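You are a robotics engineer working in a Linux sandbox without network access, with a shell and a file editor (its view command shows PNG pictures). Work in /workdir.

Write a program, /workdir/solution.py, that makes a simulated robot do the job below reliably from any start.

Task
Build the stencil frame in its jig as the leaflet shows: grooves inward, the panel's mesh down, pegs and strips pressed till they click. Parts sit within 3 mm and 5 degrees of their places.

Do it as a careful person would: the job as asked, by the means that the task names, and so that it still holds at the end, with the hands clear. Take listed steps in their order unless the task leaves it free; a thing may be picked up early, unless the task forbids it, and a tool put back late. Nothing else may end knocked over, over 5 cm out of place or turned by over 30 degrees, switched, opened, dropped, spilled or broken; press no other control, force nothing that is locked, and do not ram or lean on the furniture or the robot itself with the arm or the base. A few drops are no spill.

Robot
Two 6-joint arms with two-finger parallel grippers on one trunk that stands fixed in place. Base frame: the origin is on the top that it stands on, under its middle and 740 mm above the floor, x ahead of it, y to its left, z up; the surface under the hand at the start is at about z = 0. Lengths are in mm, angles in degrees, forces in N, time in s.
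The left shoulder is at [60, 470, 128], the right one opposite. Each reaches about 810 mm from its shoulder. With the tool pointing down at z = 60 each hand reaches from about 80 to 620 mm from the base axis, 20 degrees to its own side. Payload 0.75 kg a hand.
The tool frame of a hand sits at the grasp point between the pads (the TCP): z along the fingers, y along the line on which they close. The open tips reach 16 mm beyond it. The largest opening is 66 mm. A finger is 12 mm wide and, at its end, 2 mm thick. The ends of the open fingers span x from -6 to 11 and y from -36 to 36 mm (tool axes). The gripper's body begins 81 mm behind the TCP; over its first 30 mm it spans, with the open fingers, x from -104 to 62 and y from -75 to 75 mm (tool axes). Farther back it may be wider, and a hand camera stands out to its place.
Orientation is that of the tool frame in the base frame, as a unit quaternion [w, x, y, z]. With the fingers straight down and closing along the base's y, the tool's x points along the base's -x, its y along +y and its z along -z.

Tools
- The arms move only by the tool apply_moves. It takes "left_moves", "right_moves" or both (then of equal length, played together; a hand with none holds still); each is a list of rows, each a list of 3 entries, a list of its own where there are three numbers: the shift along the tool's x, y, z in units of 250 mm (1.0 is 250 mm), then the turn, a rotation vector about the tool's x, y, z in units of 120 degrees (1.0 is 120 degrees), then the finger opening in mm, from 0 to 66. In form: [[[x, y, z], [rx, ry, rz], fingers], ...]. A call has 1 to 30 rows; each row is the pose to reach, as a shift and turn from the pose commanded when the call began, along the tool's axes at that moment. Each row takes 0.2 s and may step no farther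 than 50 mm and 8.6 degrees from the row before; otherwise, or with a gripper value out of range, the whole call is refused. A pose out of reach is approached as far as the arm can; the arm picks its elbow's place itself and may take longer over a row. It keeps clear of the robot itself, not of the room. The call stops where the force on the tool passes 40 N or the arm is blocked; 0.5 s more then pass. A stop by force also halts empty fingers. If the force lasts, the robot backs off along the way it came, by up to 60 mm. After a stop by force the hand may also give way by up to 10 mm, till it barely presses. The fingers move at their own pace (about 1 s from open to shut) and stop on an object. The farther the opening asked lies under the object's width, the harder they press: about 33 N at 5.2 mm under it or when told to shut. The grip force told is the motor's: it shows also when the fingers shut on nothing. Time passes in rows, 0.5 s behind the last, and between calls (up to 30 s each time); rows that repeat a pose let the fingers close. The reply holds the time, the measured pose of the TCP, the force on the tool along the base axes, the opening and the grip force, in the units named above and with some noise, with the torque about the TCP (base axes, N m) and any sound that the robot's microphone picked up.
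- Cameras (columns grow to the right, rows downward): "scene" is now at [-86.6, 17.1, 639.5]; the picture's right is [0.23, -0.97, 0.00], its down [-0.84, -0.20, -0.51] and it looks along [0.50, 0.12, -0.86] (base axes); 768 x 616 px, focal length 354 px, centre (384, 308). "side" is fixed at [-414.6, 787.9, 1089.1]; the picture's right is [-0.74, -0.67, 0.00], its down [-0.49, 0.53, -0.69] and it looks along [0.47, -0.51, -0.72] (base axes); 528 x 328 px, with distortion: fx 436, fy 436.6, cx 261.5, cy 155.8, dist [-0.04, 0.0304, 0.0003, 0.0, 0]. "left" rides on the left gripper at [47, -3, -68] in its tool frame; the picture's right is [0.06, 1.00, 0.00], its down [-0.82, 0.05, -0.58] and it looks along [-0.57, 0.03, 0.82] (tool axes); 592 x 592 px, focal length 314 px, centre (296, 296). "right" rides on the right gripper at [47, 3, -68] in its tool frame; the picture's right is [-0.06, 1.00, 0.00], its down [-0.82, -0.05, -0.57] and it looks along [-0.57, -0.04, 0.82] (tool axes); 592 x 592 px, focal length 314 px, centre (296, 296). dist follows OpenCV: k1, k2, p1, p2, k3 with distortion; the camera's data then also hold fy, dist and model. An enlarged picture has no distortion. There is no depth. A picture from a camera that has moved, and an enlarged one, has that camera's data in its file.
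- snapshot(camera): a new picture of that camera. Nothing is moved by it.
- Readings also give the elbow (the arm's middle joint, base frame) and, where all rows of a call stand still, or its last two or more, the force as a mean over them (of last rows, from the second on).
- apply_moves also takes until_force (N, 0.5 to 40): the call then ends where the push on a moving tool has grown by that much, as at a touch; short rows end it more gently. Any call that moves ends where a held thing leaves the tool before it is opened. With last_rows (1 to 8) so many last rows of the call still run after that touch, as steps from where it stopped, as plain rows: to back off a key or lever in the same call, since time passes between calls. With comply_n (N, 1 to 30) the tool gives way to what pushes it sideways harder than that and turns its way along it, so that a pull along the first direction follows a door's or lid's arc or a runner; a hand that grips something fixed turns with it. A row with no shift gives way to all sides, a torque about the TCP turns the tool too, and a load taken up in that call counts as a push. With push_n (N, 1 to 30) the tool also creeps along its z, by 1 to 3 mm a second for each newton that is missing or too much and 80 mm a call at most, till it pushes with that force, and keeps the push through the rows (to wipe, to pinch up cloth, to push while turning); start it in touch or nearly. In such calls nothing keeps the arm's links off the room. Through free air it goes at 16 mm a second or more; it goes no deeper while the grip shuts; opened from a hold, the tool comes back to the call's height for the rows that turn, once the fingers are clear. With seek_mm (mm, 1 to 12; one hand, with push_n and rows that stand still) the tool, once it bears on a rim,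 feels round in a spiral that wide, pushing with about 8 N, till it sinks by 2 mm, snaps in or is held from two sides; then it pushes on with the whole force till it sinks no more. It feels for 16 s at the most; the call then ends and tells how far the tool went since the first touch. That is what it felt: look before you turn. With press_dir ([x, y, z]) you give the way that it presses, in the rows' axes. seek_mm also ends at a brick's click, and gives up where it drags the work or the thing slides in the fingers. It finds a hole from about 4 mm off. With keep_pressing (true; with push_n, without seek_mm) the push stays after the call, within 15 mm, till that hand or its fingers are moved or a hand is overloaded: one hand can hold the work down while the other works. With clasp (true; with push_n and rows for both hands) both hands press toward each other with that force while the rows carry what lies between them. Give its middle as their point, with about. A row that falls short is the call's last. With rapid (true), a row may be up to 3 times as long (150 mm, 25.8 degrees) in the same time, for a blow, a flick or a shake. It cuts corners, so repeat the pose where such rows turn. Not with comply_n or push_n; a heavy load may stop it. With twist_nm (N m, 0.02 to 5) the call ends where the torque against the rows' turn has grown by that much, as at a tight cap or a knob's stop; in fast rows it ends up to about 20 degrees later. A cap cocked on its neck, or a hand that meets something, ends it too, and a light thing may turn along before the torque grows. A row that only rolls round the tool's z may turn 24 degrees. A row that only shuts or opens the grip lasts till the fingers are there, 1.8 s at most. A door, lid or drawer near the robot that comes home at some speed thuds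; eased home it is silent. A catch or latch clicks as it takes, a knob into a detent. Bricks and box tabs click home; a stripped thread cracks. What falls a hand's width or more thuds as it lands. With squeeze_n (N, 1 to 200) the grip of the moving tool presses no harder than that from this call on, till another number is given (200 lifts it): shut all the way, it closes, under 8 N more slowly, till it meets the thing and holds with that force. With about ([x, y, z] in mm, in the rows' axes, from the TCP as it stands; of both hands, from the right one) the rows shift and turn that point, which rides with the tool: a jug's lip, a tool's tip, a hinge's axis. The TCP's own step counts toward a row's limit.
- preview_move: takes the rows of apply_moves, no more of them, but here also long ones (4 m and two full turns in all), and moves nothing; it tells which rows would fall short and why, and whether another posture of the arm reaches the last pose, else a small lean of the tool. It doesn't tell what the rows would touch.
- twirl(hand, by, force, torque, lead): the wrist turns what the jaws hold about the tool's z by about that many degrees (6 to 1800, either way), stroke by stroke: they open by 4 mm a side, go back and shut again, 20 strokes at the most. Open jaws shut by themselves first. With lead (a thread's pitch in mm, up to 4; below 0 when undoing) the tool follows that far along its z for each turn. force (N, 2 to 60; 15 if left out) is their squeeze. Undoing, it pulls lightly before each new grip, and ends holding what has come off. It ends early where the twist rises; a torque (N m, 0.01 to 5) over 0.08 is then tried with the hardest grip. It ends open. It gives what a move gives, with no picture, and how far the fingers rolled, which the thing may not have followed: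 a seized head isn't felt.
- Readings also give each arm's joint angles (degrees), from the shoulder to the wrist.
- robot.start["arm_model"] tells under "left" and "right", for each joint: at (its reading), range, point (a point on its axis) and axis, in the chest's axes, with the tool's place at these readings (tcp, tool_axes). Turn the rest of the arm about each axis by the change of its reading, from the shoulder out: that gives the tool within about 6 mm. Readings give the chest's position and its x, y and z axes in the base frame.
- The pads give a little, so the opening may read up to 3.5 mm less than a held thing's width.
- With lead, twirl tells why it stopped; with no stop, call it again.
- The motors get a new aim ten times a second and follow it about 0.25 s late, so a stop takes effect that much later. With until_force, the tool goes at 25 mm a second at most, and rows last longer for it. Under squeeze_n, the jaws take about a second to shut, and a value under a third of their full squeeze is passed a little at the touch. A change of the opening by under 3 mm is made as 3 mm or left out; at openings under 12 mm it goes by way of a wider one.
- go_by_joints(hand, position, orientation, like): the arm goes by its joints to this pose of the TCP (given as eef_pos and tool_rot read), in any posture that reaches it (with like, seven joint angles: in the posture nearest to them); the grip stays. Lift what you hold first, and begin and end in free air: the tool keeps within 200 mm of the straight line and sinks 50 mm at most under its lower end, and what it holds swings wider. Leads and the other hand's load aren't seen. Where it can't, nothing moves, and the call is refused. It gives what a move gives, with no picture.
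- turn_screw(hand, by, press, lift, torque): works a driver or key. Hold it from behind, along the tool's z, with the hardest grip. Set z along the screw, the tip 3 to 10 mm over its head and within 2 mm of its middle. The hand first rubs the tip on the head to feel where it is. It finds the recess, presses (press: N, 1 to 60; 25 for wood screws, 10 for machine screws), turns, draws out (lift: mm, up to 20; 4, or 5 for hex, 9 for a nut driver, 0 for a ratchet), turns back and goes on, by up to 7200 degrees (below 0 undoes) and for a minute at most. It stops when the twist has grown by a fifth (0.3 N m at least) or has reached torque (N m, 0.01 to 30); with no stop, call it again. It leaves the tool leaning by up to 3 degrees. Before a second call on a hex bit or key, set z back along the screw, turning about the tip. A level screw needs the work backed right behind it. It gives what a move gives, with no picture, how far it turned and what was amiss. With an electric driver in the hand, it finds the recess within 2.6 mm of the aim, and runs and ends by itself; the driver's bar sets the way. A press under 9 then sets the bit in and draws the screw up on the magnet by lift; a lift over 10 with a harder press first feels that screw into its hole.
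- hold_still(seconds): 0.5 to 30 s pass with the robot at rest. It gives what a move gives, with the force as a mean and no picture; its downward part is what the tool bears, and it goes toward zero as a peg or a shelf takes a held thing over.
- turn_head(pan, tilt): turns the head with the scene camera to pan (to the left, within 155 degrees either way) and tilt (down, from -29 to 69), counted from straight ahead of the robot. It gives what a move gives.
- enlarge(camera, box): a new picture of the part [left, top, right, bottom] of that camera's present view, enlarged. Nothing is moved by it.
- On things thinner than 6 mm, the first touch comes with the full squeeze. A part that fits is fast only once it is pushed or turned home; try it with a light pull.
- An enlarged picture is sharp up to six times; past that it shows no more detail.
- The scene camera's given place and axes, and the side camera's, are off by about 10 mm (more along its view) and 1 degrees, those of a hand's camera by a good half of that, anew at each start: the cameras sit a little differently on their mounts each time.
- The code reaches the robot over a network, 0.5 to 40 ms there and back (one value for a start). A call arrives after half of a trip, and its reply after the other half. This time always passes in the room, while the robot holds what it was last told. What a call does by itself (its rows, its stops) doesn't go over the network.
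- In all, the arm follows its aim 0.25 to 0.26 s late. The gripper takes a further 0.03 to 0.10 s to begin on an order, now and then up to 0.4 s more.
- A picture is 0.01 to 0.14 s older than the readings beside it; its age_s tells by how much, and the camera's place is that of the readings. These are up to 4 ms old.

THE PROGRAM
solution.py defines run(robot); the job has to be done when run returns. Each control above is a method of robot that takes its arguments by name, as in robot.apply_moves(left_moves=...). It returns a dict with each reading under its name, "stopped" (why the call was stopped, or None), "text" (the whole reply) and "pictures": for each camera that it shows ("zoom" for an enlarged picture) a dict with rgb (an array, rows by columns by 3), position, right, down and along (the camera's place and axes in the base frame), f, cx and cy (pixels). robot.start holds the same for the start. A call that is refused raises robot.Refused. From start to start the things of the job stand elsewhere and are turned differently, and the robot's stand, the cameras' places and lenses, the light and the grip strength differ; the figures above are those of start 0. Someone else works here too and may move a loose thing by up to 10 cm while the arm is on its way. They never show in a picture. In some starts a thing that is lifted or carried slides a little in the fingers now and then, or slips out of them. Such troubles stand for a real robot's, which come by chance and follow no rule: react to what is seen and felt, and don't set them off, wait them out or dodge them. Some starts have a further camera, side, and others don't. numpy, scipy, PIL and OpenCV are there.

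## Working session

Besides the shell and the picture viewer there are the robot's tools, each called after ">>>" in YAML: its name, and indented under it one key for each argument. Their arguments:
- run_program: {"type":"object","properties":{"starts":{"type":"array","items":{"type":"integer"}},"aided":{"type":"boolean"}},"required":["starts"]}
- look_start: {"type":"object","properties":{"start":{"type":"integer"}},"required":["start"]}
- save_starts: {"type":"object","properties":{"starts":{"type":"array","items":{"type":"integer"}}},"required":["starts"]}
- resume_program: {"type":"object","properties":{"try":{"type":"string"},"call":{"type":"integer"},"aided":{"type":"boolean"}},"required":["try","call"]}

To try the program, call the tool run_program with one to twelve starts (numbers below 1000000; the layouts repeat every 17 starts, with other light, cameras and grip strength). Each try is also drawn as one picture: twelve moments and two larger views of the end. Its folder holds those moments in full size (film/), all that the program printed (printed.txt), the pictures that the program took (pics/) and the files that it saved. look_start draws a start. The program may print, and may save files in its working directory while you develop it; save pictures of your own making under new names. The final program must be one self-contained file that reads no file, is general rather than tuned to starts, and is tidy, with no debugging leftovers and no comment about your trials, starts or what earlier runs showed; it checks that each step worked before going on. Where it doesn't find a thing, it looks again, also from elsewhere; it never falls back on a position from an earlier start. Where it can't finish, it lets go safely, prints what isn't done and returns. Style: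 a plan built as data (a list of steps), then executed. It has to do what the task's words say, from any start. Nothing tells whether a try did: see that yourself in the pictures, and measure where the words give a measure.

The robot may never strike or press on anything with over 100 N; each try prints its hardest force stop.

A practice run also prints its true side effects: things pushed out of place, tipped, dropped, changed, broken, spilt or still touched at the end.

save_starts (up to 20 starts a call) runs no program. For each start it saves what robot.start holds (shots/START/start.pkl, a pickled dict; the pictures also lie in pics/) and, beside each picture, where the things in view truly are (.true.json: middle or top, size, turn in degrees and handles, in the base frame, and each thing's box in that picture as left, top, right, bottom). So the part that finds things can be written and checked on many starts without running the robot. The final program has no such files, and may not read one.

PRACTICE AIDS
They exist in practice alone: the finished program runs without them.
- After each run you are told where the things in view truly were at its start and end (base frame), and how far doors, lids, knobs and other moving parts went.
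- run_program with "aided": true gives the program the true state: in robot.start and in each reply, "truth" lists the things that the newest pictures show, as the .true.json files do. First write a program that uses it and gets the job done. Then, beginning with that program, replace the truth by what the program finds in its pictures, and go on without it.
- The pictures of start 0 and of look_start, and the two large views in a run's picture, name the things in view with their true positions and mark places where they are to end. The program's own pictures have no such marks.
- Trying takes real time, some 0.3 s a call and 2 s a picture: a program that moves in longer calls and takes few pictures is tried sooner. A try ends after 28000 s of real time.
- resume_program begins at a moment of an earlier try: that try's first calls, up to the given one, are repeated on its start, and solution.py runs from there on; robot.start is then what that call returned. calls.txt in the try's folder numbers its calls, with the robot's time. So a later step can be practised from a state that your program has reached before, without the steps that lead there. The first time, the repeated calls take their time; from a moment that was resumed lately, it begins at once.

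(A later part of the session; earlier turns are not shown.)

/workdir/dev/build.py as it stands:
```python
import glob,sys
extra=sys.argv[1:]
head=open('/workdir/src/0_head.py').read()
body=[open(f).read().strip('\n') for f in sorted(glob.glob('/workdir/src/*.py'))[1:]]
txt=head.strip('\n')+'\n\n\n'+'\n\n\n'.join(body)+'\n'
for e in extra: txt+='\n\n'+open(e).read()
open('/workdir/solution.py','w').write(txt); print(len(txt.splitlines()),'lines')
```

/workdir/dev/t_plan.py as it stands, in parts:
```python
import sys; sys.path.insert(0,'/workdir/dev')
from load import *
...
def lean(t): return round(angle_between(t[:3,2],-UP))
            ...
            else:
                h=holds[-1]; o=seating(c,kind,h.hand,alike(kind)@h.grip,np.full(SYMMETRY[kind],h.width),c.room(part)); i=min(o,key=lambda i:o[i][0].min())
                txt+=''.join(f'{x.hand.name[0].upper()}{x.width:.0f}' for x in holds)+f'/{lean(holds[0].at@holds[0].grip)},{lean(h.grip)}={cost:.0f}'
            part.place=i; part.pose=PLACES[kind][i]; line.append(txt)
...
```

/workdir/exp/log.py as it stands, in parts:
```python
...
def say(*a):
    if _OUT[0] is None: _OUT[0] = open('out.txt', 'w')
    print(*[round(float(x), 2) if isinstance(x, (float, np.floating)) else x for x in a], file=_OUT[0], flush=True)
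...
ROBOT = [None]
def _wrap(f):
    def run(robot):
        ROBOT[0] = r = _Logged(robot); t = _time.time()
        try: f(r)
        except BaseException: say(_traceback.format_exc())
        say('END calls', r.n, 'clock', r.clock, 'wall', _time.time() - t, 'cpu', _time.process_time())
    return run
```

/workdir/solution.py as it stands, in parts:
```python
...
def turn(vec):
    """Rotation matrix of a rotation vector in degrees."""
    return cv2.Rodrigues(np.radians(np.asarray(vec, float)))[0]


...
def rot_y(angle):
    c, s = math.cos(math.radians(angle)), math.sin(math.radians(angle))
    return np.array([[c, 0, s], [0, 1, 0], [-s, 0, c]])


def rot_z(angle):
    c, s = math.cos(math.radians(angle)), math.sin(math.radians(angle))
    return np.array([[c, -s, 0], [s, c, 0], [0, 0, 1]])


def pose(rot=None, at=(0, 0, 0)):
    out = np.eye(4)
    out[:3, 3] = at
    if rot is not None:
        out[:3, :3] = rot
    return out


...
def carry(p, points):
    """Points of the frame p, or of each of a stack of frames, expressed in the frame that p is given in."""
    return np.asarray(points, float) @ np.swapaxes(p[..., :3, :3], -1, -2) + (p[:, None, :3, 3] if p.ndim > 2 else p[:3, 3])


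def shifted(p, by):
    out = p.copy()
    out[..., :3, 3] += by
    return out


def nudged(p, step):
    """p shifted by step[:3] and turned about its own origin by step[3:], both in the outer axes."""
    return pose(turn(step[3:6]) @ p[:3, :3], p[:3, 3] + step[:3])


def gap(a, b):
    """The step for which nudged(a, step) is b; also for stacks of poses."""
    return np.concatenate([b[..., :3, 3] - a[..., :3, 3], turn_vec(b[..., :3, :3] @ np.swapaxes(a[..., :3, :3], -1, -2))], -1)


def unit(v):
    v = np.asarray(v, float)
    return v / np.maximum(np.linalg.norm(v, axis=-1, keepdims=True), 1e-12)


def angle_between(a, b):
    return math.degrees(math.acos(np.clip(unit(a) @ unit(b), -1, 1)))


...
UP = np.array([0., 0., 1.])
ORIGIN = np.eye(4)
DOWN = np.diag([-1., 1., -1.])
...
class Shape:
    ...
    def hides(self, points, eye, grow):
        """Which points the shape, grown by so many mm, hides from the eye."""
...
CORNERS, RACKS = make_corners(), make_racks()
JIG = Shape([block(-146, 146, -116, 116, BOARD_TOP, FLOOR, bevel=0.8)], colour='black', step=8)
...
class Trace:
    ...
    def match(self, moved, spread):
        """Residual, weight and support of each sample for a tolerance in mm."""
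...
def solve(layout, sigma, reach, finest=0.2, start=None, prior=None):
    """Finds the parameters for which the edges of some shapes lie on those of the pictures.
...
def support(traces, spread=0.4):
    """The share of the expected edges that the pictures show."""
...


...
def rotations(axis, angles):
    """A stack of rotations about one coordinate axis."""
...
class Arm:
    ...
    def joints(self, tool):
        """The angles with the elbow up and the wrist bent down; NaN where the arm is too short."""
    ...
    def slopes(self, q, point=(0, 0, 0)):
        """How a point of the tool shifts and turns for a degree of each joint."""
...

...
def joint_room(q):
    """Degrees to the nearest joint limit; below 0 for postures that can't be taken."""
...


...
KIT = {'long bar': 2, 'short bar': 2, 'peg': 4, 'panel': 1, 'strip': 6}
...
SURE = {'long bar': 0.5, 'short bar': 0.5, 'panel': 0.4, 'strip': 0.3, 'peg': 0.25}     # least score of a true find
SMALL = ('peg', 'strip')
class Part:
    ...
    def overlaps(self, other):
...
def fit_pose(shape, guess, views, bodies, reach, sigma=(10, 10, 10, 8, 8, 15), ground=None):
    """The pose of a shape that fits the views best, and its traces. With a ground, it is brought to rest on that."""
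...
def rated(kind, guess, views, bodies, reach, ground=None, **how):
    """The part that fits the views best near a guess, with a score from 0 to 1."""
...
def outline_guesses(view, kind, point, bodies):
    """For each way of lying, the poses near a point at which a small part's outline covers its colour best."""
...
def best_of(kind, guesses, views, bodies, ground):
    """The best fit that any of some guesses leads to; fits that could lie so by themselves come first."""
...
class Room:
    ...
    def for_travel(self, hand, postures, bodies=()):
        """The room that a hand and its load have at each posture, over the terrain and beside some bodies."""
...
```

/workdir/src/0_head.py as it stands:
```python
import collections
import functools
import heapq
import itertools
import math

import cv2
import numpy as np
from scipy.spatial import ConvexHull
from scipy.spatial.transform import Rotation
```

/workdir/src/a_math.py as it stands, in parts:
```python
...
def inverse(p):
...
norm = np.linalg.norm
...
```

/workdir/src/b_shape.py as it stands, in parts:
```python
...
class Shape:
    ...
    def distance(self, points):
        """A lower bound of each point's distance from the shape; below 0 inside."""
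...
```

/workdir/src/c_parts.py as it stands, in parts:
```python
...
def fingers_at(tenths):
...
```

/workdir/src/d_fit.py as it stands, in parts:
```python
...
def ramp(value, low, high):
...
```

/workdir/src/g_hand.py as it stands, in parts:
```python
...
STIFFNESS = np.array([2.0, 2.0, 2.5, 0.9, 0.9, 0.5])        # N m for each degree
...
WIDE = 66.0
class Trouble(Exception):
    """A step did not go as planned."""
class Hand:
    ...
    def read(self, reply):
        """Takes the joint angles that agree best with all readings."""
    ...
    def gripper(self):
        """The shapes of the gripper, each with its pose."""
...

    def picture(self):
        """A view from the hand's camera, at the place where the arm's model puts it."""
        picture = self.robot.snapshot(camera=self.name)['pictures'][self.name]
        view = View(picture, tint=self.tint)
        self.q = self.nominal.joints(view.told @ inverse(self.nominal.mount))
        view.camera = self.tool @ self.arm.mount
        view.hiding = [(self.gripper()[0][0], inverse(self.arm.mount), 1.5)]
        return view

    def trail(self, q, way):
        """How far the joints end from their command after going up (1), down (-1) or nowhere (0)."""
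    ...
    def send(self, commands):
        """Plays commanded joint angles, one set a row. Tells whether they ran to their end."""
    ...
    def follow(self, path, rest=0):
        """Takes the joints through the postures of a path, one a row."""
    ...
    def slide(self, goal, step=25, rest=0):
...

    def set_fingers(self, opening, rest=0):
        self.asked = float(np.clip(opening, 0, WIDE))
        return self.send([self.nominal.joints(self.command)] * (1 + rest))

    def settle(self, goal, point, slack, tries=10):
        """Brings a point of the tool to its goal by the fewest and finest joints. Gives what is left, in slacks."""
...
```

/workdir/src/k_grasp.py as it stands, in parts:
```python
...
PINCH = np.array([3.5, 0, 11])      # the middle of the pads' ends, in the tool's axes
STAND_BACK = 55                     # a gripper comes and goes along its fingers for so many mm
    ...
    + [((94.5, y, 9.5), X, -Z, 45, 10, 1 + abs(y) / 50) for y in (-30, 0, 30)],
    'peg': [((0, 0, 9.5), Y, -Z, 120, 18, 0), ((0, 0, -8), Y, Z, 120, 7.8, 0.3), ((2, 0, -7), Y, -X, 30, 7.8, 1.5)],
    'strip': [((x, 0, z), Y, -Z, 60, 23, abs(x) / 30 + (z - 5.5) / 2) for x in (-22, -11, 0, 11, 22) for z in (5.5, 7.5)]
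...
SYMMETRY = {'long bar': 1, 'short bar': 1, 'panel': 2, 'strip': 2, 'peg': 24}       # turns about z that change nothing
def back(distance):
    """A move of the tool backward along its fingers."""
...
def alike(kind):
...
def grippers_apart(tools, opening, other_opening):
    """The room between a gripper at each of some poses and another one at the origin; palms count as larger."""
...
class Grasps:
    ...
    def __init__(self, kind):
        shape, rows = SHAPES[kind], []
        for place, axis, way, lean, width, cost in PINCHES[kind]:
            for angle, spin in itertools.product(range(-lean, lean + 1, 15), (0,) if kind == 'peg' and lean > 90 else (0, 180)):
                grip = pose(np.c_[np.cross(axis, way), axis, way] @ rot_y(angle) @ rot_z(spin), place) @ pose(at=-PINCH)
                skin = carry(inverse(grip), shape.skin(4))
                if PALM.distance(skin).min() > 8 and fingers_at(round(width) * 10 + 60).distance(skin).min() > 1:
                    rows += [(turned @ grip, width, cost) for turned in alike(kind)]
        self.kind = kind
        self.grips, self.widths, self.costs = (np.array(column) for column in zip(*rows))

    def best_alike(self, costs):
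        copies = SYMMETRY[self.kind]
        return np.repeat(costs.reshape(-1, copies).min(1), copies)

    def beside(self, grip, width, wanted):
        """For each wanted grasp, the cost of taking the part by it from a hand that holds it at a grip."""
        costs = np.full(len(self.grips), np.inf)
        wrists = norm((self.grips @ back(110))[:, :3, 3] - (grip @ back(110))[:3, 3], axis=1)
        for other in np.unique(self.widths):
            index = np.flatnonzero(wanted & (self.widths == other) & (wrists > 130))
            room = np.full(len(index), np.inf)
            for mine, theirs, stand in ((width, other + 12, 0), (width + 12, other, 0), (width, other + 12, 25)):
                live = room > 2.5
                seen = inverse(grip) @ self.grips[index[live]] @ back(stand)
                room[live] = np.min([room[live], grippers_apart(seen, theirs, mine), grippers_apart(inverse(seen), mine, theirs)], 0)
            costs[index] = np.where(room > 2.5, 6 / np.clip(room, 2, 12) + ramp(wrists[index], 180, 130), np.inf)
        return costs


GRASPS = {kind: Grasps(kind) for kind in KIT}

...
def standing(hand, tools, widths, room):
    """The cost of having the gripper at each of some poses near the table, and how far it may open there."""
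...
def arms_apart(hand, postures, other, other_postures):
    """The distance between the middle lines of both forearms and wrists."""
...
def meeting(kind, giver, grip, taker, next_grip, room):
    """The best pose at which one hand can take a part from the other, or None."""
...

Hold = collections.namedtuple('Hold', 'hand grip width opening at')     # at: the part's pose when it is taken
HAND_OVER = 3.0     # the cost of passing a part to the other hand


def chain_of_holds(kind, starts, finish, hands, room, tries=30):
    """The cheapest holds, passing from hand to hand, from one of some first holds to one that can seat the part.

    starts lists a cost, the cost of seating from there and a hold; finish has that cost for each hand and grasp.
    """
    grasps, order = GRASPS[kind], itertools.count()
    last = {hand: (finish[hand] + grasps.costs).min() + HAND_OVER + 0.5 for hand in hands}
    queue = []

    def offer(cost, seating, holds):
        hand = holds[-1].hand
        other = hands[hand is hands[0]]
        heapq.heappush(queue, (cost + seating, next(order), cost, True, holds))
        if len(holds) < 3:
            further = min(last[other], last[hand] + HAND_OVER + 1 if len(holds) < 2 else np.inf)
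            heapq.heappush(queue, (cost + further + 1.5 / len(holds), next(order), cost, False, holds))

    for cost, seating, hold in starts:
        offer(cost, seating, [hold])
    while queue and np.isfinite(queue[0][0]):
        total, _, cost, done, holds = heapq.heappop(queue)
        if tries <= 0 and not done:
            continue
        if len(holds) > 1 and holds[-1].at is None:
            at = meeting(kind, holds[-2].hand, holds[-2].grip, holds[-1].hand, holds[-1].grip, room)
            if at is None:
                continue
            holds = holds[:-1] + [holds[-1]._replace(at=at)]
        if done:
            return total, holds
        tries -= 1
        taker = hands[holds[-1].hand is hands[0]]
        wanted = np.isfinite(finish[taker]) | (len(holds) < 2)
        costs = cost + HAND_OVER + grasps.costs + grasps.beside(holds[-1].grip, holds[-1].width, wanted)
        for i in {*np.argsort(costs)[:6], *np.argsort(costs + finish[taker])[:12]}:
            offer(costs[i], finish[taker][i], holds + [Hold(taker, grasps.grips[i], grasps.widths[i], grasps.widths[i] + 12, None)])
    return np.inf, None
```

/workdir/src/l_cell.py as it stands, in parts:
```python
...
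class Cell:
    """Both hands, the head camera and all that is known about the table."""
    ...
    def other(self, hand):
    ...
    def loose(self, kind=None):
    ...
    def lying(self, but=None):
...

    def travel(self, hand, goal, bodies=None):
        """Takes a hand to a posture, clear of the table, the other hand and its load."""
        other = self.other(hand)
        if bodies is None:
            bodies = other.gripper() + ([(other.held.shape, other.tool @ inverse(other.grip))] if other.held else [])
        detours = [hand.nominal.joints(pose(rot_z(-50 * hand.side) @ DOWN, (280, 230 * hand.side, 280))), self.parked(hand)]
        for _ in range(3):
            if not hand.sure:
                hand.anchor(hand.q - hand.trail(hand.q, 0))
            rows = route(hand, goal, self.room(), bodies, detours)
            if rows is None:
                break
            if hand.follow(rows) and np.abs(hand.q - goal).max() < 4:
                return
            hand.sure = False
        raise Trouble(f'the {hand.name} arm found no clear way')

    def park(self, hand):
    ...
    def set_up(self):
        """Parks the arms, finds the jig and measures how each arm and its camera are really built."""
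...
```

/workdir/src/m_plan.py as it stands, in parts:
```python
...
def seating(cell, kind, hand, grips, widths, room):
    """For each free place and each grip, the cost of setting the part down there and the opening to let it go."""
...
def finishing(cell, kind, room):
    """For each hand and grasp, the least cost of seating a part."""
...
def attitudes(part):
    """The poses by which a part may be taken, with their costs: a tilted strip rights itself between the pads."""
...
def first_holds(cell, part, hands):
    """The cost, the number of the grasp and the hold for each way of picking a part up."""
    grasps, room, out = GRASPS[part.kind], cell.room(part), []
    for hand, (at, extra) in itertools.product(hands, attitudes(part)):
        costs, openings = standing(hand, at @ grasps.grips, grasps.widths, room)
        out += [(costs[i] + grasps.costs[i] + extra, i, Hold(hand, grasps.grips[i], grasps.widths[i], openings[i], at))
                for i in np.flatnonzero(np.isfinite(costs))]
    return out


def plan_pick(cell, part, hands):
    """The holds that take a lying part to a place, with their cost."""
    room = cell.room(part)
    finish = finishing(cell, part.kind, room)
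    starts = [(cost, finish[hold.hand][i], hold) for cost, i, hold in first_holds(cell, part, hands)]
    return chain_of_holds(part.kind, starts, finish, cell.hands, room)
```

View /workdir/pics/m.png

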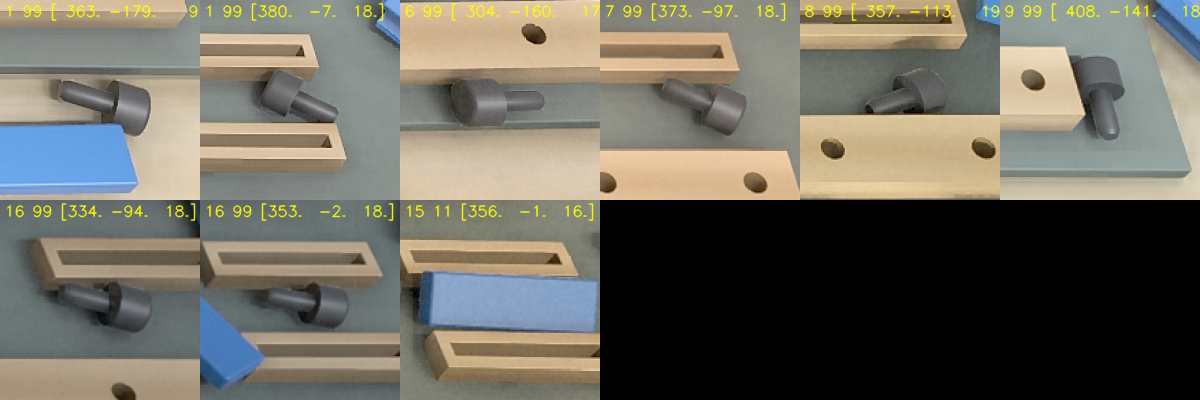

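```bash
cd /workdir; cat > /tmp/sub.py <<'E'
def sub(p,a,b,n=1):
    p='/workdir/'+p; s=open(p).read(); assert a in s,(p,a); open(p,'w').write(s.replace(a,b) if n==0 else s.replace(a,b,n))
def between(p,a,b,new):
    p='/workdir/'+p; s=open(p).read(); i=s.index(a); j=s.index(b,i) if b else len(s); open(p,'w').write(s[:i]+new+s[j:])
E
cp /tmp/sub.py dev/sub.py; python3 - <<'E'
import sys; sys.path.insert(0,'/workdir/dev')
from sub import *
sub('src/k_grasp.py',"((2, 0, -7), Y, -X, 30, 7.8, 1.5)],","((2, 0, -7), Y, -X, 30, 7.8, 1.5),\n            ((10, 0, 9), Z, -X, 0, 12, 2), ((1, 0, 0), Z, -X, 0, 30, 2.5)],")
sub('src/k_grasp.py',"fingers_at(round(width) * 10 + 60).distance(skin).min() > 1","fingers_at(round(width) * 10 + 60).distance(skin).min() > 0.9")
between('src/k_grasp.py',"    def beside(","GRASPS = ","\n")
between('src/k_grasp.py',"Hold = collections",None,'''Hold = collections.namedtuple('Hold', 'hand grip width opening at')     # at: the part's pose when it is taken
HAND_OVER = 3.0     # the cost of passing a part to the other hand
TAKING_ROOM = 12    # how much wider than the part the fingers open for it


def wrists_apart(grips, next_grips):
    return norm((grips @ back(110))[..., :3, 3] - (next_grips @ back(110))[..., :3, 3], axis=-1)


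def passing(grips, widths, next_grips, next_widths):
    """For pairs of grips, the cost of passing a part from the first to the second."""
    seen, wrists = inverse(grips) @ next_grips, wrists_apart(grips, next_grips)
    widths = np.broadcast_to(widths, len(seen))
    room = np.where(wrists > 130, np.inf, 0)
    for a, b in set(zip(widths, next_widths)):
        for mine, theirs, stand in ((a, b + TAKING_ROOM, 0), (a + TAKING_ROOM, b, 0), (a, b + TAKING_ROOM, 25)):
            live = (room > 2.5) & (widths == a) & (next_widths == b)
            tools = seen[live] @ back(stand)
            room[live] = np.min([room[live], grippers_apart(tools, theirs, mine), grippers_apart(inverse(tools), mine, theirs)], 0)
    return np.where(room > 2.5, HAND_OVER + 6 / np.clip(room, 2, 12) + ramp(wrists, 180, 130), np.inf)


def two_holds(grasps, starts, taker, finish, limit):
    """Chains of holds in which the other hand takes the part and seats it, the cheapest first."""
    grips, widths = np.array([h.grip for _, h in starts]), np.array([h.width for _, h in starts])
    costs = np.array([c for c, _ in starts])[:, None] + finish + grasps.costs
    costs[wrists_apart(grips[:, None], grasps.grips) < 130] = np.inf
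    order = np.argsort(costs, axis=None)[:min((costs < limit - HAND_OVER).sum(), 6000)]
    for first in range(0, len(order), 400):
        a, b = np.unravel_index(order[first:first + 400], costs.shape)
        totals = costs[a, b] + passing(grips[a], widths[a], grasps.grips[b], grasps.widths[b])
        for k in np.argsort(totals)[:min((totals < limit).sum(), 25)]:
            yield totals[k], [starts[a[k]][1], grasps.hold(taker, b[k])]


def three_holds(grasps, starts, helper, finish, limit):
    """Chains of holds in which the other hand takes the part and gives it back, the cheapest first."""
    def row(grip, width):
        return passing(grip, width, grasps.grips, grasps.widths) + grasps.costs / 2

    ends = finish + grasps.costs
    if starts[0][0] + ends.min() + 2 * HAND_OVER + 1 < limit:
        lasts = np.argsort(ends + np.linspace(0, 1e-6, len(ends)) * SYMMETRY[grasps.kind])[:4 * SYMMETRY[grasps.kind]:SYMMETRY[grasps.kind]]
        firsts = starts[:2] + list({h.width: (c, h) for c, h in starts[:1:-1]}.values())
        onward = np.array([row(grasps.grips[i], grasps.widths[i]) + ends[i] for i in lasts])
        onward = np.array([grasps.best_alike(costs) for costs in onward]).min(0)
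        totals = np.array([c + row(h.grip, h.width) + onward for c, h in firsts])
        for k in np.argsort(totals, axis=None)[:min((totals < limit).sum(), 25)]:
            a, b = np.unravel_index(k, totals.shape)
            yield totals[a, b], [firsts[a][1], grasps.hold(helper, b)]


def chain_of_holds(kind, starts, finish, hands, room):
    """The cost of the cheapest way to a place from one of some first holds, and its first one or two holds.

    starts lists a cost, the cost of seating from there and a hold; finish has that cost for each hand and grasp.
    """
    best = min(((cost + seating, [hold]) for cost, seating, hold in starts), key=lambda way: way[0], default=(np.inf, None))
    best = best if np.isfinite(best[0]) else (np.inf, None)
    for chains, (giver, taker) in itertools.product((two_holds, three_holds), (hands, hands[::-1])):
        own = sorted(((cost, hold) for cost, _, hold in starts if hold.hand is giver), key=lambda start: start[0])
        for total, (first, second) in chains(GRASPS[kind], own, taker, finish[taker if chains is two_holds else giver], best[0]) if own else ():
            at = meeting(kind, giver, first.grip, taker, second.grip, room)
            if at is not None:
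                best = total, [first, second._replace(at=at)]
                break
    return best
''')
sub('src/k_grasp.py',"    def best_alike(","""    def hold(self, hand, index):
        return Hold(hand, self.grips[index], self.widths[index], self.widths[index] + TAKING_ROOM, None)

    def best_alike(""")
sub('src/k_grasp.py',"np.argsort(ends + np.linspace(0, 1e-6, len(ends)) * SYMMETRY[grasps.kind])[:4 * SYMMETRY[grasps.kind]:SYMMETRY[grasps.kind]]","np.argsort(ends[::SYMMETRY[grasps.kind]])[:5] * SYMMETRY[grasps.kind]")
sub('src/k_grasp.py',"""        onward = np.array([row(grasps.grips[i], grasps.widths[i]) + ends[i] for i in lasts])
        onward = np.array([grasps.best_alike(costs) for costs in onward]).min(0)
""","""        onward = grasps.best_alike(np.min([row(grasps.grips[i], grasps.widths[i]) + ends[i] for i in lasts], 0))
""")
sub('src/0_head.py',"import heapq\n","")
between('src/m_plan.py',"    grasps, room, out = GRASPS","def plan_pick","""    grasps, room, out = GRASPS[part.kind], cell.room(part), []
    poses, extras = zip(*attitudes(part))
    for hand in hands:
        costs, openings = np.moveaxis([standing(hand, at @ grasps.grips, grasps.widths, room) for at in poses], 1, 0)
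        costs = costs + np.array(extras)[:, None] + grasps.costs
        out += [(costs[k, i], i, Hold(hand, grasps.grips[i], grasps.widths[i], openings[k, i], poses[k]))
                for i, k in enumerate(costs.argmin(0)) if np.isfinite(costs[k, i])]
    return out


""")
sub('dev/t_plan.py',"h=holds[-1]; o=","h=holds[-1]; o=")
sub('dev/t_plan.py',"{lean(h.grip)}=","{lean(h.grip)}{'' if np.isfinite(o[i][0].min()) else '+'}=")
E
export OMP_NUM_THREADS=1; (python3 dev/t_plan.py 0 1 2 3 4 5 6 7 8 > /tmp/a.txt & python3 dev/t_plan.py 9 10 11 12 13 14 15 16 > /tmp/b.txt; wait; cat /tmp/a.txt /tmp/b.txt | sed 's/lo[0-9]*:L34\/[0-9]*,[0-9]*=[345]//g; s/sh[0-9]:R34\/[0-9],0=3//; s/pa.:L10\/.,0=.//; s/st[0-9]:[LR]23\/[0-9]*,[0-9]*=[345]\b/./g; s/pe[0-9]*:R[0-9L]*\/[0-9]*,[0-9]*=[5678]\b/p/g;s/sh[0-9]*:R34L34\/[0-9]*,[0-9]*=9//')
```

```text
{'long bar': 314, 'short bar': 240, 'peg': 1008, 'panel': 200, 'strip': 652}
0 80 8s     pe1:R18/1,0=3 p p p  . . . . st1:R23L23/16,45=11 st1:R23L23/30,45=11
1 80 7s     p pe90:R12L18/0,15=9 pe91:R12L18/1,15=9 pe92:R12L18/2,30=10  . . . . st47:R8L23/44,0=10 st39:R8L23/41,0=12
2 80 6s     p p pe92:R12L18/2,15=9 pe92:R12L18/2,30=10  . . . st179:R23L23/1,0=8 st179:R5L23/1,0=8 st37:R23/22,15=10
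3 30 6s     p p p p  . . . . st2:R23/32,30=6 st39:R8L23/41,0=12
4 30 7s     p p p p  . . . st0:R23/15,15=6 st1:R23/32,30=8 st39:R8L23/43,0=12
5 180 7s   sh0:L34/30,30=8 sh1:R34L34/1,30=15 p p p p  . . . . . .
6 -120 10s  lo0:R34/0,0=5  sh4:R34/4,0=3 p p p pe92:R12L18/2,60=13  . . . st31:R23/11,0=7 st29:R23/19,0=10 st41:R23/25,15=12
7 80 6s    sh5:R34L34/42,15=10 pe106:R18L18/14,0=9 p p pe91:R12L18/1,30=10  . . . . st2:R23L23/30,45=11 st31:R23L23/25,45=14
8 80 5s     p p pe73:R18/13,60=9 pe95:R12L18/16,15=10  . . . st89:R8L23/1,0=9 st46:R23/39,30=8 st42:R8L23/38,0=13
{'long bar': 314, 'short bar': 240, 'peg': 1008, 'panel': 200, 'strip': 652}
9 80 8s    sh11:R34L34/20,15=10 p p p pe92:R12L18/2,15=9  . . . . st37:R8L23/43,0=12 st38:R8L23/42,0=12
10 80 6s    sh1:R34L34/15,15=10 p pe92:R12L18/2,15=9 pe73:R8L18/2,15=9 pe86:R12L18/4,15=9  . . . . st1:R23/46,45=9 st2:R23L23/30,30=12
11 80 8s     p p pe72:R12L18/18,15=10 pe92:R18/32,60=9  . . . . st1:R23L23/18,45=13 st44:L23/24,0=10
12 80 10s     pe73:R12L18/17,15=10 p p p  . . . . st40:R8L23/42,0=12 st38:R8L23/32,0=13
13 180 9s   sh1:L34/30,30=8  pe91:L8R18/1,15=7 p pe72:R8L18/3,15=9 pe91:R12L18/1,15=9  . . . st6:L23/39,45=8 st39:R8L23/41,0=13 st41:L23/26,15=12
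14 -20 7s     p p p pe106:R8L18/1,45=11  . . . . st38:R23/34,30=8 st1:R23L23/24,45=17
15 -120 9s  lo6:L34/29,30=6  sh0:R34/0,0=3 p p p pe91:R12L18/15,60=13  . . . . st40:R23/40,0=5 st35:R8L23/35,30=18
16 -120 13s  lo1:L34/30,30=7  sh1:R34/1,0=3 pe92:R8L18/13,0=9 p pe91:R12L18/1,60=13 pe91:R12L18/1,120+=14  . . . . st38:R23/18,0=8 st38:R23/18,0=8
```

```bash
cd /workdir; cat > src/n_watch.py <<'E'
# ---------------------------------------------------------------- close looks with the hands' cameras

CAMERA_DOUBT = (0.6, 0.6, 0.6, 0.15, 0.15, 0.15)
IN_FINGERS = np.array([3, 0.5, 3, 3, 8, 1.5])       # how far a part may be from where it is thought to be held
ON_ITS_OWN = np.array([2, 2, 3, 4, 4, 3])           # the same for one that has been let go


def bars_in_jig(cell, but=None):
    return [p for p in cell.lying(but) if p.place is not None and p.kind.endswith('bar')]


def place_of(cell, kind, index):
    """A place, moved along with the bars that make it."""
    at = PLACES[kind][index]
    bars = [] if kind == 'long bar' else [p for p in bars_in_jig(cell) if p.kind == {'short bar': 'long bar', 'peg': 'short bar'}.get(kind, p.kind)]
    if kind in SMALL:
        bars = [min(bars, key=lambda p: p.shape.distance(carry(inverse(p.pose), at[None, :3, 3]))[0])]
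    steps = np.array([gap(at, bar.pose @ inverse(PLACES[bar.kind][bar.place]) @ at) for bar in bars] or [np.zeros(6)])
    step = steps.mean(0) * (1, 1, 0, 0, 0, 1)
    if kind == 'short bar':
        step[5] = -math.degrees((steps[0, 0] - steps[1, 0]) / (bars[0].pose[1, 3] - bars[1].pose[1, 3]))
    return nudged(at, step)


class Look:
    """Pictures of one part by one or both hands, fitted together with the jig and the bars in it."""

    def __init__(self, cell, part, hands, zoom=1):
        self.part, self.hands = part, hands
        self.views = [hand.picture(zoom if i else 1) for i, hand in enumerate(hands)]
        for hand, view in zip(hands, self.views):
            view.hiding += [(shape, inverse(view.camera) @ at, 2.0) for shape, at in cell.other(hand).gripper()]
        by_jig = np.abs(hands[0].tool[:2, 3]).max() < 170 and hands[0].tool[2, 3] < 125
        self.marks = [CORNERS, JIG] if by_jig else []
        self.bars = bars_in_jig(cell, part) if by_jig else []
        self.others = [p.body for p in cell.lying(part) if p not in self.bars and norm(p.pose[:2, 3]) < 300]

    def arrange(self, x, guess, pivot, held):
        """The poses of the part, the cameras and the bars for some parameters."""
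        count = 6 + 6 * len(self.views)
        cameras = [nudged(view.camera, step) for view, step in zip(self.views, x[6:count].reshape(-1, 6))]
        at = pivot @ nudged(ORIGIN, x[:6]) @ inverse(pivot) @ guess
        bars = [nudged(bar.pose, np.array([a, b, 0, 0, 0, c])) for bar, (a, b, c) in zip(self.bars, x[count:].reshape(-1, 3))]
        return cameras[0] @ inverse(self.views[0].camera) @ at if held else at, cameras, bars

    def fit(self, guess, pivot, doubt, reach, held):
        """The share of the part's edges that are found near a guess, and the poses that go with it."""
        def layout(x):
            at, cameras, bars = self.arrange(x, guess, pivot, held)
            things = [(self.part.shape, at)] + [(b.shape, p) for b, p in zip(self.bars, bars)] + [(s, ORIGIN) for s in self.marks]
            entries = []
            for view, eye in zip(self.views, inverse(np.array(cameras))):
                seen = [(shape, eye @ p, 0.5) for shape, p in things + self.others]
                entries += [(view, *seen[i][:2], seen[:i] + seen[i + 1:] + view.hiding) for i in range(len(things))]
            return entries

        x, covariance, traces = solve(layout, np.r_[doubt, CAMERA_DOUBT * len(self.views), (0.7, 0.7, 0.4) * len(self.bars)], reach)
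        own = traces[::len(traces) // len(self.views)]
        say('    fit', self.part.kind, x[:6], '+-', np.sqrt(covariance.diagonal()[:6]), [(t.count, round(support([t]), 2)) for t in own], x[6:], show(traces))
        return (support(own) * min(1, sum(t.count for t in own) / 30), *self.arrange(x, guess, pivot, held))

    def best(self, guesses, pivot, doubt, held):
        """Tries guesses till one fits well, and keeps what the best of them tells. Gives its score."""
        fits = []
        for guess, reach in guesses:
            fits.append(self.fit(guess, pivot, doubt, reach, held))
            if fits[-1][0] > CLEARLY_SEEN[self.part.kind]:
                break
        score, at, cameras, bars = max(fits, key=lambda fit: fit[0])
        self.frames = {hand: view.camera @ inverse(camera) for hand, view, camera in zip(self.hands, self.views, cameras)}
        if score > SURE[self.part.kind] * 0.8:
            self.part.pose = at
            for bar, moved in zip(self.bars, bars):
                bar.pose = moved
        return score


CLEARLY_SEEN = {'long bar': 0.6, 'short bar': 0.6, 'panel': 0.5, 'strip': 0.6, 'peg': 0.5}


def watch_held(cell, hand, helper=None, grips=(), zoom=1):
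    """Measures how a part lies in the fingers. Gives, for each hand, the move from true poses to those to send it to."""
    part = hand.held
    look = Look(cell, part, [hand] + [helper] * bool(helper), zoom)
    pivot = hand.tool @ pose(at=PINCH)
    guesses = [(hand.tool @ inverse(grip), 2.5) for grip in (hand.grip, *grips)]
    guesses += [(pivot @ pose(rot_y(angle)) @ inverse(pivot) @ guesses[0][0], 6) for angle in (0, 14, -14)]
    if look.best(guesses, pivot, IN_FINGERS, True) <= SURE[part.kind] * 0.8:
        raise Trouble(f'the {part.kind} is not in the fingers as it should be')
    hand.grip = inverse(look.frames[hand] @ part.pose) @ hand.tool
    return look.frames


def watch_placed(cell, part, hands):
    """Measures where a part has come to lie in the frame. Tells whether it is there at all."""
    return Look(cell, part, hands).best([(part.pose, 2.5), (part.pose, 6)], part.pose, ON_ITS_OWN, False) > SURE[part.kind] * 0.8


def watch_lying(cell, hand, part):
    """Measures from close by where a loose part lies."""
    view, bodies = hand.picture(), cell.bodies(part)
    cell.sight(hand, view, 2.5)
    seen = rated(part.kind, part.pose, [view], bodies, 4, cell.ground)
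    if part.kind in SMALL and seen.score < 0.75:
        others = outline_guesses(view, part.kind, part.pose[:3, 3], bodies)
        seen = best_of(part.kind, [seen.pose] + others, [view], bodies, cell.ground)
    say('    lying', part.kind, gap(part.pose, seen.pose), seen.score, show(fit_pose(part.shape, seen.pose, [view], bodies, .3, [.01] * 6)[1]))
    if seen.score < SURE[part.kind] or any(seen.overlaps(p) for p in cell.lying(part)):
        cell.parts.remove(part)
        raise Trouble(f'a {part.kind} is no longer where it was')
    part.pose = min(seen.pose @ alike(part.kind), key=lambda at: norm(gap(at, part.pose)[3:]))


def viewpoint(cell, helper, hand, posture, point):
    """A posture from which one hand's camera sees, from the side, a point under the other hand; or None."""
    rng, count = np.random.default_rng(3), 3000
    cameras = np.tile(ORIGIN, (count, 1, 1))
    cameras[:, :3, :3] = (rotations(2, rng.uniform(0, 360, count)) @ rotations(1, rng.uniform(115, 150, count))
                          @ rotations(2, rng.uniform(0, 360, count)))
    sight, reach, tool = cameras[:, :3, 2], rng.uniform(150, 330, count), hand.arm.tool(posture)
    cameras[:, :3, 3] = point - sight * reach[:, None]
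    postures = helper.arm.joints(cameras @ inverse(helper.arm.mount))
    own = unit(point - (tool @ hand.arm.mount)[:3, 3])
    costs = reach / 90 + 4 * (sight @ own) ** 2 - 1.5 * sight[:, 2] + np.where(joint_room(postures) > 8, 0, np.inf)
    order = np.argsort(costs + np.abs(postures - helper.q).max(1) / 150)[:min(np.isfinite(costs).sum(), 300)]
    shapes = [shape for shape, _ in hand.gripper()]
    bodies = [(shape, tool @ back(way)) for shape in shapes for way in (-10, STAND_BACK)] + [(hand.held.shape, tool @ inverse(hand.grip))]
    order = order[(cell.room().for_travel(helper, postures[order], bodies) > 28) & (arms_apart(helper, postures[order], hand, posture) > 140)]
    marks = carry(inverse(tool), point + np.array([(x, y, z) for x in (-4, 4) for y in (-4, 4) for z in (-5, 6)]))
    for i in order:
        if not any(shape.hides(marks, carry(inverse(tool), cameras[i, :3, 3]), 1).any() for shape in shapes):
            return postures[i]
    return None
E
cat > src/o_skill.py <<'E'
# ---------------------------------------------------------------- picking, passing, seating and pressing

ENTRY = {'long bar': 9, 'short bar': 10, 'peg': 18, 'panel': 15, 'strip': 9}     # height over its place at which a part goes in
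SLACK = {'long bar': (0.7, 0.7, 1.5, 0.8, 0.8, 0.35), 'short bar': (0.5, 0.5, 1.5, 0.7, 0.7, 0.4),
         'peg': (0.6, 0.6, 1.8, 2.5, 2.5, 8), 'panel': (0.6, 0.6, 1.8, 0.9, 0.9, 0.35), 'strip': (0.5, 0.5, 1.6, 1.5, 1.5, 0.8)}
REACHING = (1.0, 1.0, 1.0, 2.5, 2.5, 2.5)


def reach_for(hand, goal):
    """Brings the open fingers round a part, along their length."""
    if hand.slide(goal @ back(18), 15):
        hand.settle(goal @ back(18), PINCH, np.multiply(REACHING, (1.3, 1.3, 3, 1, 1, 1)), 3)
    left = hand.settle(goal, PINCH, REACHING, 4) if hand.sure and hand.slide(goal, 7, 1) else math.inf
    say('    reach', left, gap(goal @ pose(at=PINCH), hand.tool @ pose(at=PINCH)))
    if left > 3:
        raise Trouble('something is in the way of the fingers')


def close_on(hand, part, hold):
    hand.set_fingers(0, 2)
    say('    close', hold.width, hand.opening, hand.reply[hand.name + '_grasp_force'])
    if not max(hold.width - 5, 1) < hand.opening < hold.width + 3:
        hand.set_fingers(hold.opening)
        raise Trouble(f'the fingers missed a {part.kind}')
    hand.held, hand.width = part, hand.opening


def centred(hand, at, hold):
    """The grip on a part that was at a pose, once the pads have drawn it into line between them."""
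    step = gap(ORIGIN, inverse(at @ hold.grip @ pose(at=PINCH)) @ hand.tool @ pose(at=PINCH)) * (1, 0, 1, 0, 1, 0)
    return hold.grip @ pose(at=PINCH) @ nudged(ORIGIN, step) @ pose(at=-PINCH)


def pick_up(cell, part):
    """Takes a loose part and lifts it. Gives the hand that holds it."""
    for _ in range(4):
        cost, holds = plan_pick(cell, part, cell.hands)
        if holds is None:
            raise Trouble(f'there is no way to take a {part.kind}')
        hold, hand = holds[0], holds[0].hand
        say('  pick', part.kind, part.pose[:3, 3], 'tilt', angle_between(part.pose[:3, 2], UP), 'cost', cost, [(h.hand.name, float(h.width), float(h.opening)) for h in holds], 'lean', angle_between((hold.at @ hold.grip)[:3, 2], -UP))
        cell.park(cell.other(hand))
        hand.asked = float(hold.opening)
        cell.travel(hand, hand.arm.joints(hold.at @ hold.grip @ back(STAND_BACK)), 3)
        before = [at for at, _ in attitudes(part)]
        watch_lying(cell, hand, part)
        now = [at for at, _ in attitudes(part)]
        if len(now) == len(before):
            at = now[np.argmin([norm(b - hold.at) for b in before])]
            costs, openings = standing(hand, np.array([at @ hold.grip]), np.array([hold.width]), cell.room(part))
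            if np.isfinite(costs[0]) and norm(gap(at, hold.at) / (6, 6, 6, 10, 10, 10)) < 1:
                break
    else:
        raise Trouble(f'a {part.kind} cannot be made out')
    hand.asked = float(openings[0])
    reach_for(hand, at @ hold.grip)
    grip, as_it_lay = centred(hand, at, hold), inverse(part.pose) @ hand.tool
    close_on(hand, part, hold)
    hand.grip = grip
    hand.slide(shifted(hand.tool, 35 * UP), 10, 2)
    watch_held(cell, hand, grips=[as_it_lay] if part.kind == 'strip' else [])
    return hand


def hand_over(cell, giver, hold):
    """Passes a part to the other hand, unless a close look shows that the two grips don't go together."""
    part, taker = giver.held, hold.hand
    cell.park(taker)
    cell.travel(giver, giver.arm.joints(hold.at @ giver.grip))
    taker.asked = float(hold.opening)
    cell.travel(taker, taker.arm.joints(giver.tool @ inverse(giver.grip) @ hold.grip @ back(STAND_BACK)), 3)
    at = watch_held(cell, giver, taker)[taker] @ part.pose
    if not np.isfinite(passing(giver.grip, giver.width, hold.grip[None], [hold.width], 1.0)[0]):
        return
    reach_for(taker, at @ hold.grip)
    grip = centred(taker, at, hold)
    close_on(taker, part, hold)
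    taker.grip, giver.held = grip, None
    giver.set_fingers(giver.width + TAKING_ROOM + 2, 1)
    giver.slide(giver.tool @ back(STAND_BACK), 14, 2)
    watch_held(cell, taker, giver)


def height_over(hand, place):
    """How far the part in a hand is above a place."""
    return (hand.tool @ inverse(hand.grip))[2, 3] - place[2, 3]


def enter(hand, place):
    """Lines a part up just over its place and lowers it. Tells whether it went in."""
    kind = hand.held.kind
    tip = carry(inverse(hand.grip), (0, 0, hand.held.shape.low[2]))
    q = hand.arm.joints(shifted(place, (ENTRY[kind] - 0.5) * UP) @ hand.grip)
    down = np.array([0, -1 / hand.arm.slopes(q, tip)[2, 1], 0, 0, 0, 0])       # the shoulder alone lowers it most exactly
    hover = hand.arm.tool(q - 4 * down)
    hand.slide(hover, 6)
    left = hand.settle(hover, tip, SLACK[kind])
    say('    hover', left, gap(hover @ pose(at=tip), hand.tool @ pose(at=tip)))
    hand.ease(down * (height_over(hand, place) - ENTRY[kind] + 5), 4)
    say('    enter', height_over(hand, place) - ENTRY[kind], gap(place, hand.tool @ inverse(hand.grip)), carry(hand.tool, tip) - place[:3, 3])
    return height_over(hand, place) < ENTRY[kind] - 2.5


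def seat(cell, hand, index, turned, opening):
    """Puts the part in a hand into a place and lets it go."""
    part, helper, kind = hand.held, cell.other(hand), hand.held.kind
    over = shifted(place_of(cell, kind, index) @ turned, (ENTRY[kind] + 7) * UP)
    cell.park(helper)
    cell.travel(hand, hand.arm.joints(shifted(over, 18 * UP) @ hand.grip))
    hand.slide(over @ hand.grip, 10, 3)
    helper.asked = WIDE
    view = viewpoint(cell, helper, hand, hand.q, over[:3, 3] + (part.shape.low[2] - 1) * UP)
    say('    view', view)
    if view is not None:
        cell.travel(helper, view, 3)
    for _ in range(6):
        frames = watch_held(cell, hand, helper if view is not None else None, zoom=2 if kind in SMALL else 1)
        place = frames[hand] @ place_of(cell, kind, index) @ turned
        if enter(hand, place):
            break
        hand.slide(shifted(hand.tool, 7 * UP), 6, 3)
    else:
        raise Trouble(f'a {kind} will not go in')
    for _ in range(2):
        hand.slide(shifted(place, LET_GO[kind] * UP) @ hand.grip, 4, 1)
        say('    down', gap(place, hand.tool @ inverse(hand.grip)))
    part.pose, part.place, hand.held = inverse(frames[hand]) @ hand.tool @ inverse(hand.grip), index, None
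    hand.set_fingers(opening, 1)
    hand.slide(hand.tool @ back(STAND_BACK), 12, 3)
    there = watch_placed(cell, part, [hand] + [helper] * (view is not None))
    say('    placed', there, gap(place_of(cell, kind, index) @ turned, part.pose), 'abs', gap(PLACES[kind][index] @ turned, part.pose))


def bring(cell, part):
    """Takes a loose part to a free place, from hand to hand if need be."""
    hand = pick_up(cell, part)
    for _ in range(6):
        hand = next(h for h in cell.hands if h.held)
        room, turns = cell.room(), alike(part.kind)
        ways = seating(cell, part.kind, hand, turns @ hand.grip, np.full(len(turns), hand.width), room)
        cost, index, k = min((costs.min(), index, costs.argmin()) for index, (costs, _) in ways.items())
        start = Hold(hand, hand.grip, hand.width, None, None)
        total, holds = chain_of_holds(part.kind, [(0, cost, start)], finishing(cell, part.kind, room), cell.hands, room)
        say('  plan', hand.name, cost, total, index, holds and [(h.hand.name, float(h.width), round(angle_between(h.grip[:3, 2], -UP))) for h in holds])
        if holds is None:
            break
        if len(holds) == 1:
            return seat(cell, hand, index, turns[k], ways[index][1][k])
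        hand_over(cell, hand, holds[1])
    raise Trouble(f'a {part.kind} cannot be brought to its place')


def pressing_pose(cell, point):
    """The hand, and the pose of its tool, that can best press down on a point with shut fingers."""
    tools = np.array([pose(turn(rot_z(way) @ X * lean) @ rot_z(yaw) @ DOWN) for yaw in range(0, 360, 30)
                      for lean in range(0, 41, 10) for way in range(0, 360 if lean else 1, 30)])
    ends = carry(tools, [(x, y, 16) for x in (-1.45, 8.45) for y in (-2.1, 2.1)])
    lowest = ends[..., 2] < ends[..., 2].min(1, keepdims=True) + 0.4
    tools = shifted(tools, point - (ends * lowest[..., None]).sum(1) / lowest.sum(1, keepdims=True))
    room, ways = cell.room(), []
    for hand in cell.hands:
        costs = standing(hand, shifted(tools, 9 * UP), np.zeros(len(tools)), room)[0] + 8 * (1 + tools[:, 2, 2])
        costs += np.nan_to_num(np.abs(hand.arm.joints(tools) - hand.q).max(1)) / 100
        ways.append((costs.min(), hand, tools[costs.argmin()]))
    cost, hand, tool = min(ways, key=lambda way: way[0])
    if not np.isfinite(cost):
        raise Trouble('neither hand can press there')
    return hand, tool


def press(cell, part):
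    """Presses a peg or a strip down till it clicks."""
    top = part.pose @ pose(at=part.shape.high * Z)
    home = PLACES[part.kind][part.place][2, 3] + part.shape.high[2]
    hand, tool = pressing_pose(cell, top[:3, 3])
    tip = carry(inverse(tool), top[:3, 3])
    cell.park(cell.other(hand))
    hand.asked = 0.0
    cell.travel(hand, hand.arm.joints(shifted(tool, 25 * UP)))
    hand.slide(shifted(tool, 4 * UP), 10)
    hand.settle(shifted(tool, 4 * UP), tip, (1, 1, 2, 4, 4, 8), 4)
    for force in (3, 8, 14, 20, 26, 32):
        aim = hand.arm.joints(shifted(tool, min(carry(hand.tool, tip)[2] - top[2, 3], 0) * UP))
        bend = hand.arm.slopes(aim, tip)[2] * -force * 0.0573 / STIFFNESS
        start, goal = hand.nominal.joints(hand.command), aim + bend - hand.trail(aim, np.clip(bend / 0.3, -1, 1))
        done = hand.send([start + (goal - start) * share for share in (0.4, 0.8, 1, 1)])
        say('    press', hand.name, force, carry(hand.tool, tip) - (*top[:2, 3], home), hand.reply[hand.name + '_ft_force'])
        if not done:
            break
    start, goal = hand.nominal.joints(hand.command), hand.arm.joints(shifted(hand.tool, 6 * UP))
    hand.send([start + (goal - hand.trail(goal, 0) - start) * share for share in (0.35, 0.7, 1)])
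    hand.slide(hand.tool @ back(STAND_BACK), 20, 3)
    part.pose = shifted(part.pose, (home - top[2, 3]) * UP)
    there = watch_placed(cell, part, [hand])
    say('    pressed', there, (part.pose - PLACES[part.kind][part.place])[:3, 3], angle_between(part.pose[:3, 2], UP))
E
python3 - <<'E'
import sys; sys.path.insert(0,'/workdir/dev')
from sub import *
sub('src/k_grasp.py',"def passing(grips, widths, next_grips, next_widths):","def passing(grips, widths, next_grips, next_widths, least=2.5):")
sub('src/k_grasp.py',"(room > 2.5)","(room > least)")
sub('src/k_grasp.py',"np.where(room > 2.5, HAND","np.where(room > least, HAND")
sub('src/k_grasp.py',"    widths = np.broadcast_to(widths, len(seen))\n    room = np.where(wrists > 130, np.inf, 0)","    widths, next_widths = np.broadcast_arrays(widths, next_widths)\n    room = np.where(wrists > 120 + 4 * least, np.inf, 0)")
sub('src/g_hand.py','''    def picture(self):
        """A view from the hand's camera, at the place where the arm's model puts it."""
        picture = self.robot.snapshot(camera=self.name)['pictures'][self.name]
''','''    def picture(self, zoom=1):
        """A view from the hand's camera, at the place where the arm's model puts it."""
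        if zoom == 1:
            picture = self.robot.snapshot(camera=self.name)['pictures'][self.name]
            self.picture_size = np.array(picture['rgb'].shape[1::-1])
        else:
            box = np.outer((1 - 1 / zoom, 1 + 1 / zoom), self.picture_size / 2).astype(int)
            picture = self.robot.enlarge(camera=self.name, box=box.ravel().tolist())['pictures']['zoom']
''')
sub('src/g_hand.py',"    def set_fingers(",'''    def ease(self, step, rows):
        """Turns some joints slowly by a step, and leaves the others where they stick."""
        start, goal = self.nominal.joints(self.command), self.q + step - self.trail(self.q + step, np.sign(step))
        return self.send([start + (goal - start) * (step != 0) * min(i / rows, 1) for i in range(1, rows + 2)])

    def set_fingers(''')
sub('src/l_cell.py',"def travel(self, hand, goal, bodies=None):","def travel(self, hand, goal, rest=0):")
sub('src/l_cell.py',"""        if bodies is None:
            bodies = other""","        bodies = other")
sub('src/l_cell.py',"if hand.follow(rows) and","if hand.follow(rows, rest) and")
sub('src/l_cell.py',"        detours = [hand","        if joint_room(goal) < -3:\n            raise Trouble(f'the {hand.name} arm cannot reach there')\n        detours = [hand")
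E
cat >> exp/log.py <<'E'
_SHOWN = [0]
def show(traces):
    _SHOWN[0] += 1; ims = []
    for v in dict.fromkeys(t.view for t in traces):
        im = (255 * (v.rgb / 255.) ** .7).astype(np.uint8)
        for t in traces:
            if t.count and t.view is v:
                for p, q in zip(t.pixel, t.match(np.zeros(t.count), .3)[2]): cv2.circle(im, tuple((p * 16).round().astype(int).tolist()), 14, (0, 255, 0) if q > .3 else (255, 0, 0), -1, cv2.LINE_AA, 4)
        ims.append(cv2.resize(im, (592 * im.shape[1] // im.shape[0], 592)))
    cv2.imwrite(f'fit{_SHOWN[0]:03d}.jpg', np.hstack(ims)[..., ::-1])
    return f'#{_SHOWN[0]}@{ROBOT[0].n}'
E
cat > exp/e2.py <<'E'
def run(robot):
    c = Cell(robot); c.set_up()
    for kind in KIT:
        for _ in range(KIT[kind]):
            part = min(c.loose(kind), key=lambda p: min([x[0] for x in first_holds(c, p, c.hands)], default=99))
            say('STEP', kind, robot.n, robot.clock)
            bring(c, part)
            if kind in SMALL: press(c, part)
    for h in c.hands: c.park(h)
run = _wrap(run)
E
python3 dev/build.py exp/log.py exp/e2.py; python3 -c "import solution"; which pyflakes; python3 -m pyflakes solution.py 2>&1 | head
```

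```text
2006 lines
python3.13: No module named pyflakeswhich: no pyflakes in (/usr/local/sbin:/usr/local/bin:/usr/sbin:/usr/bin:/sbin:/bin)
```

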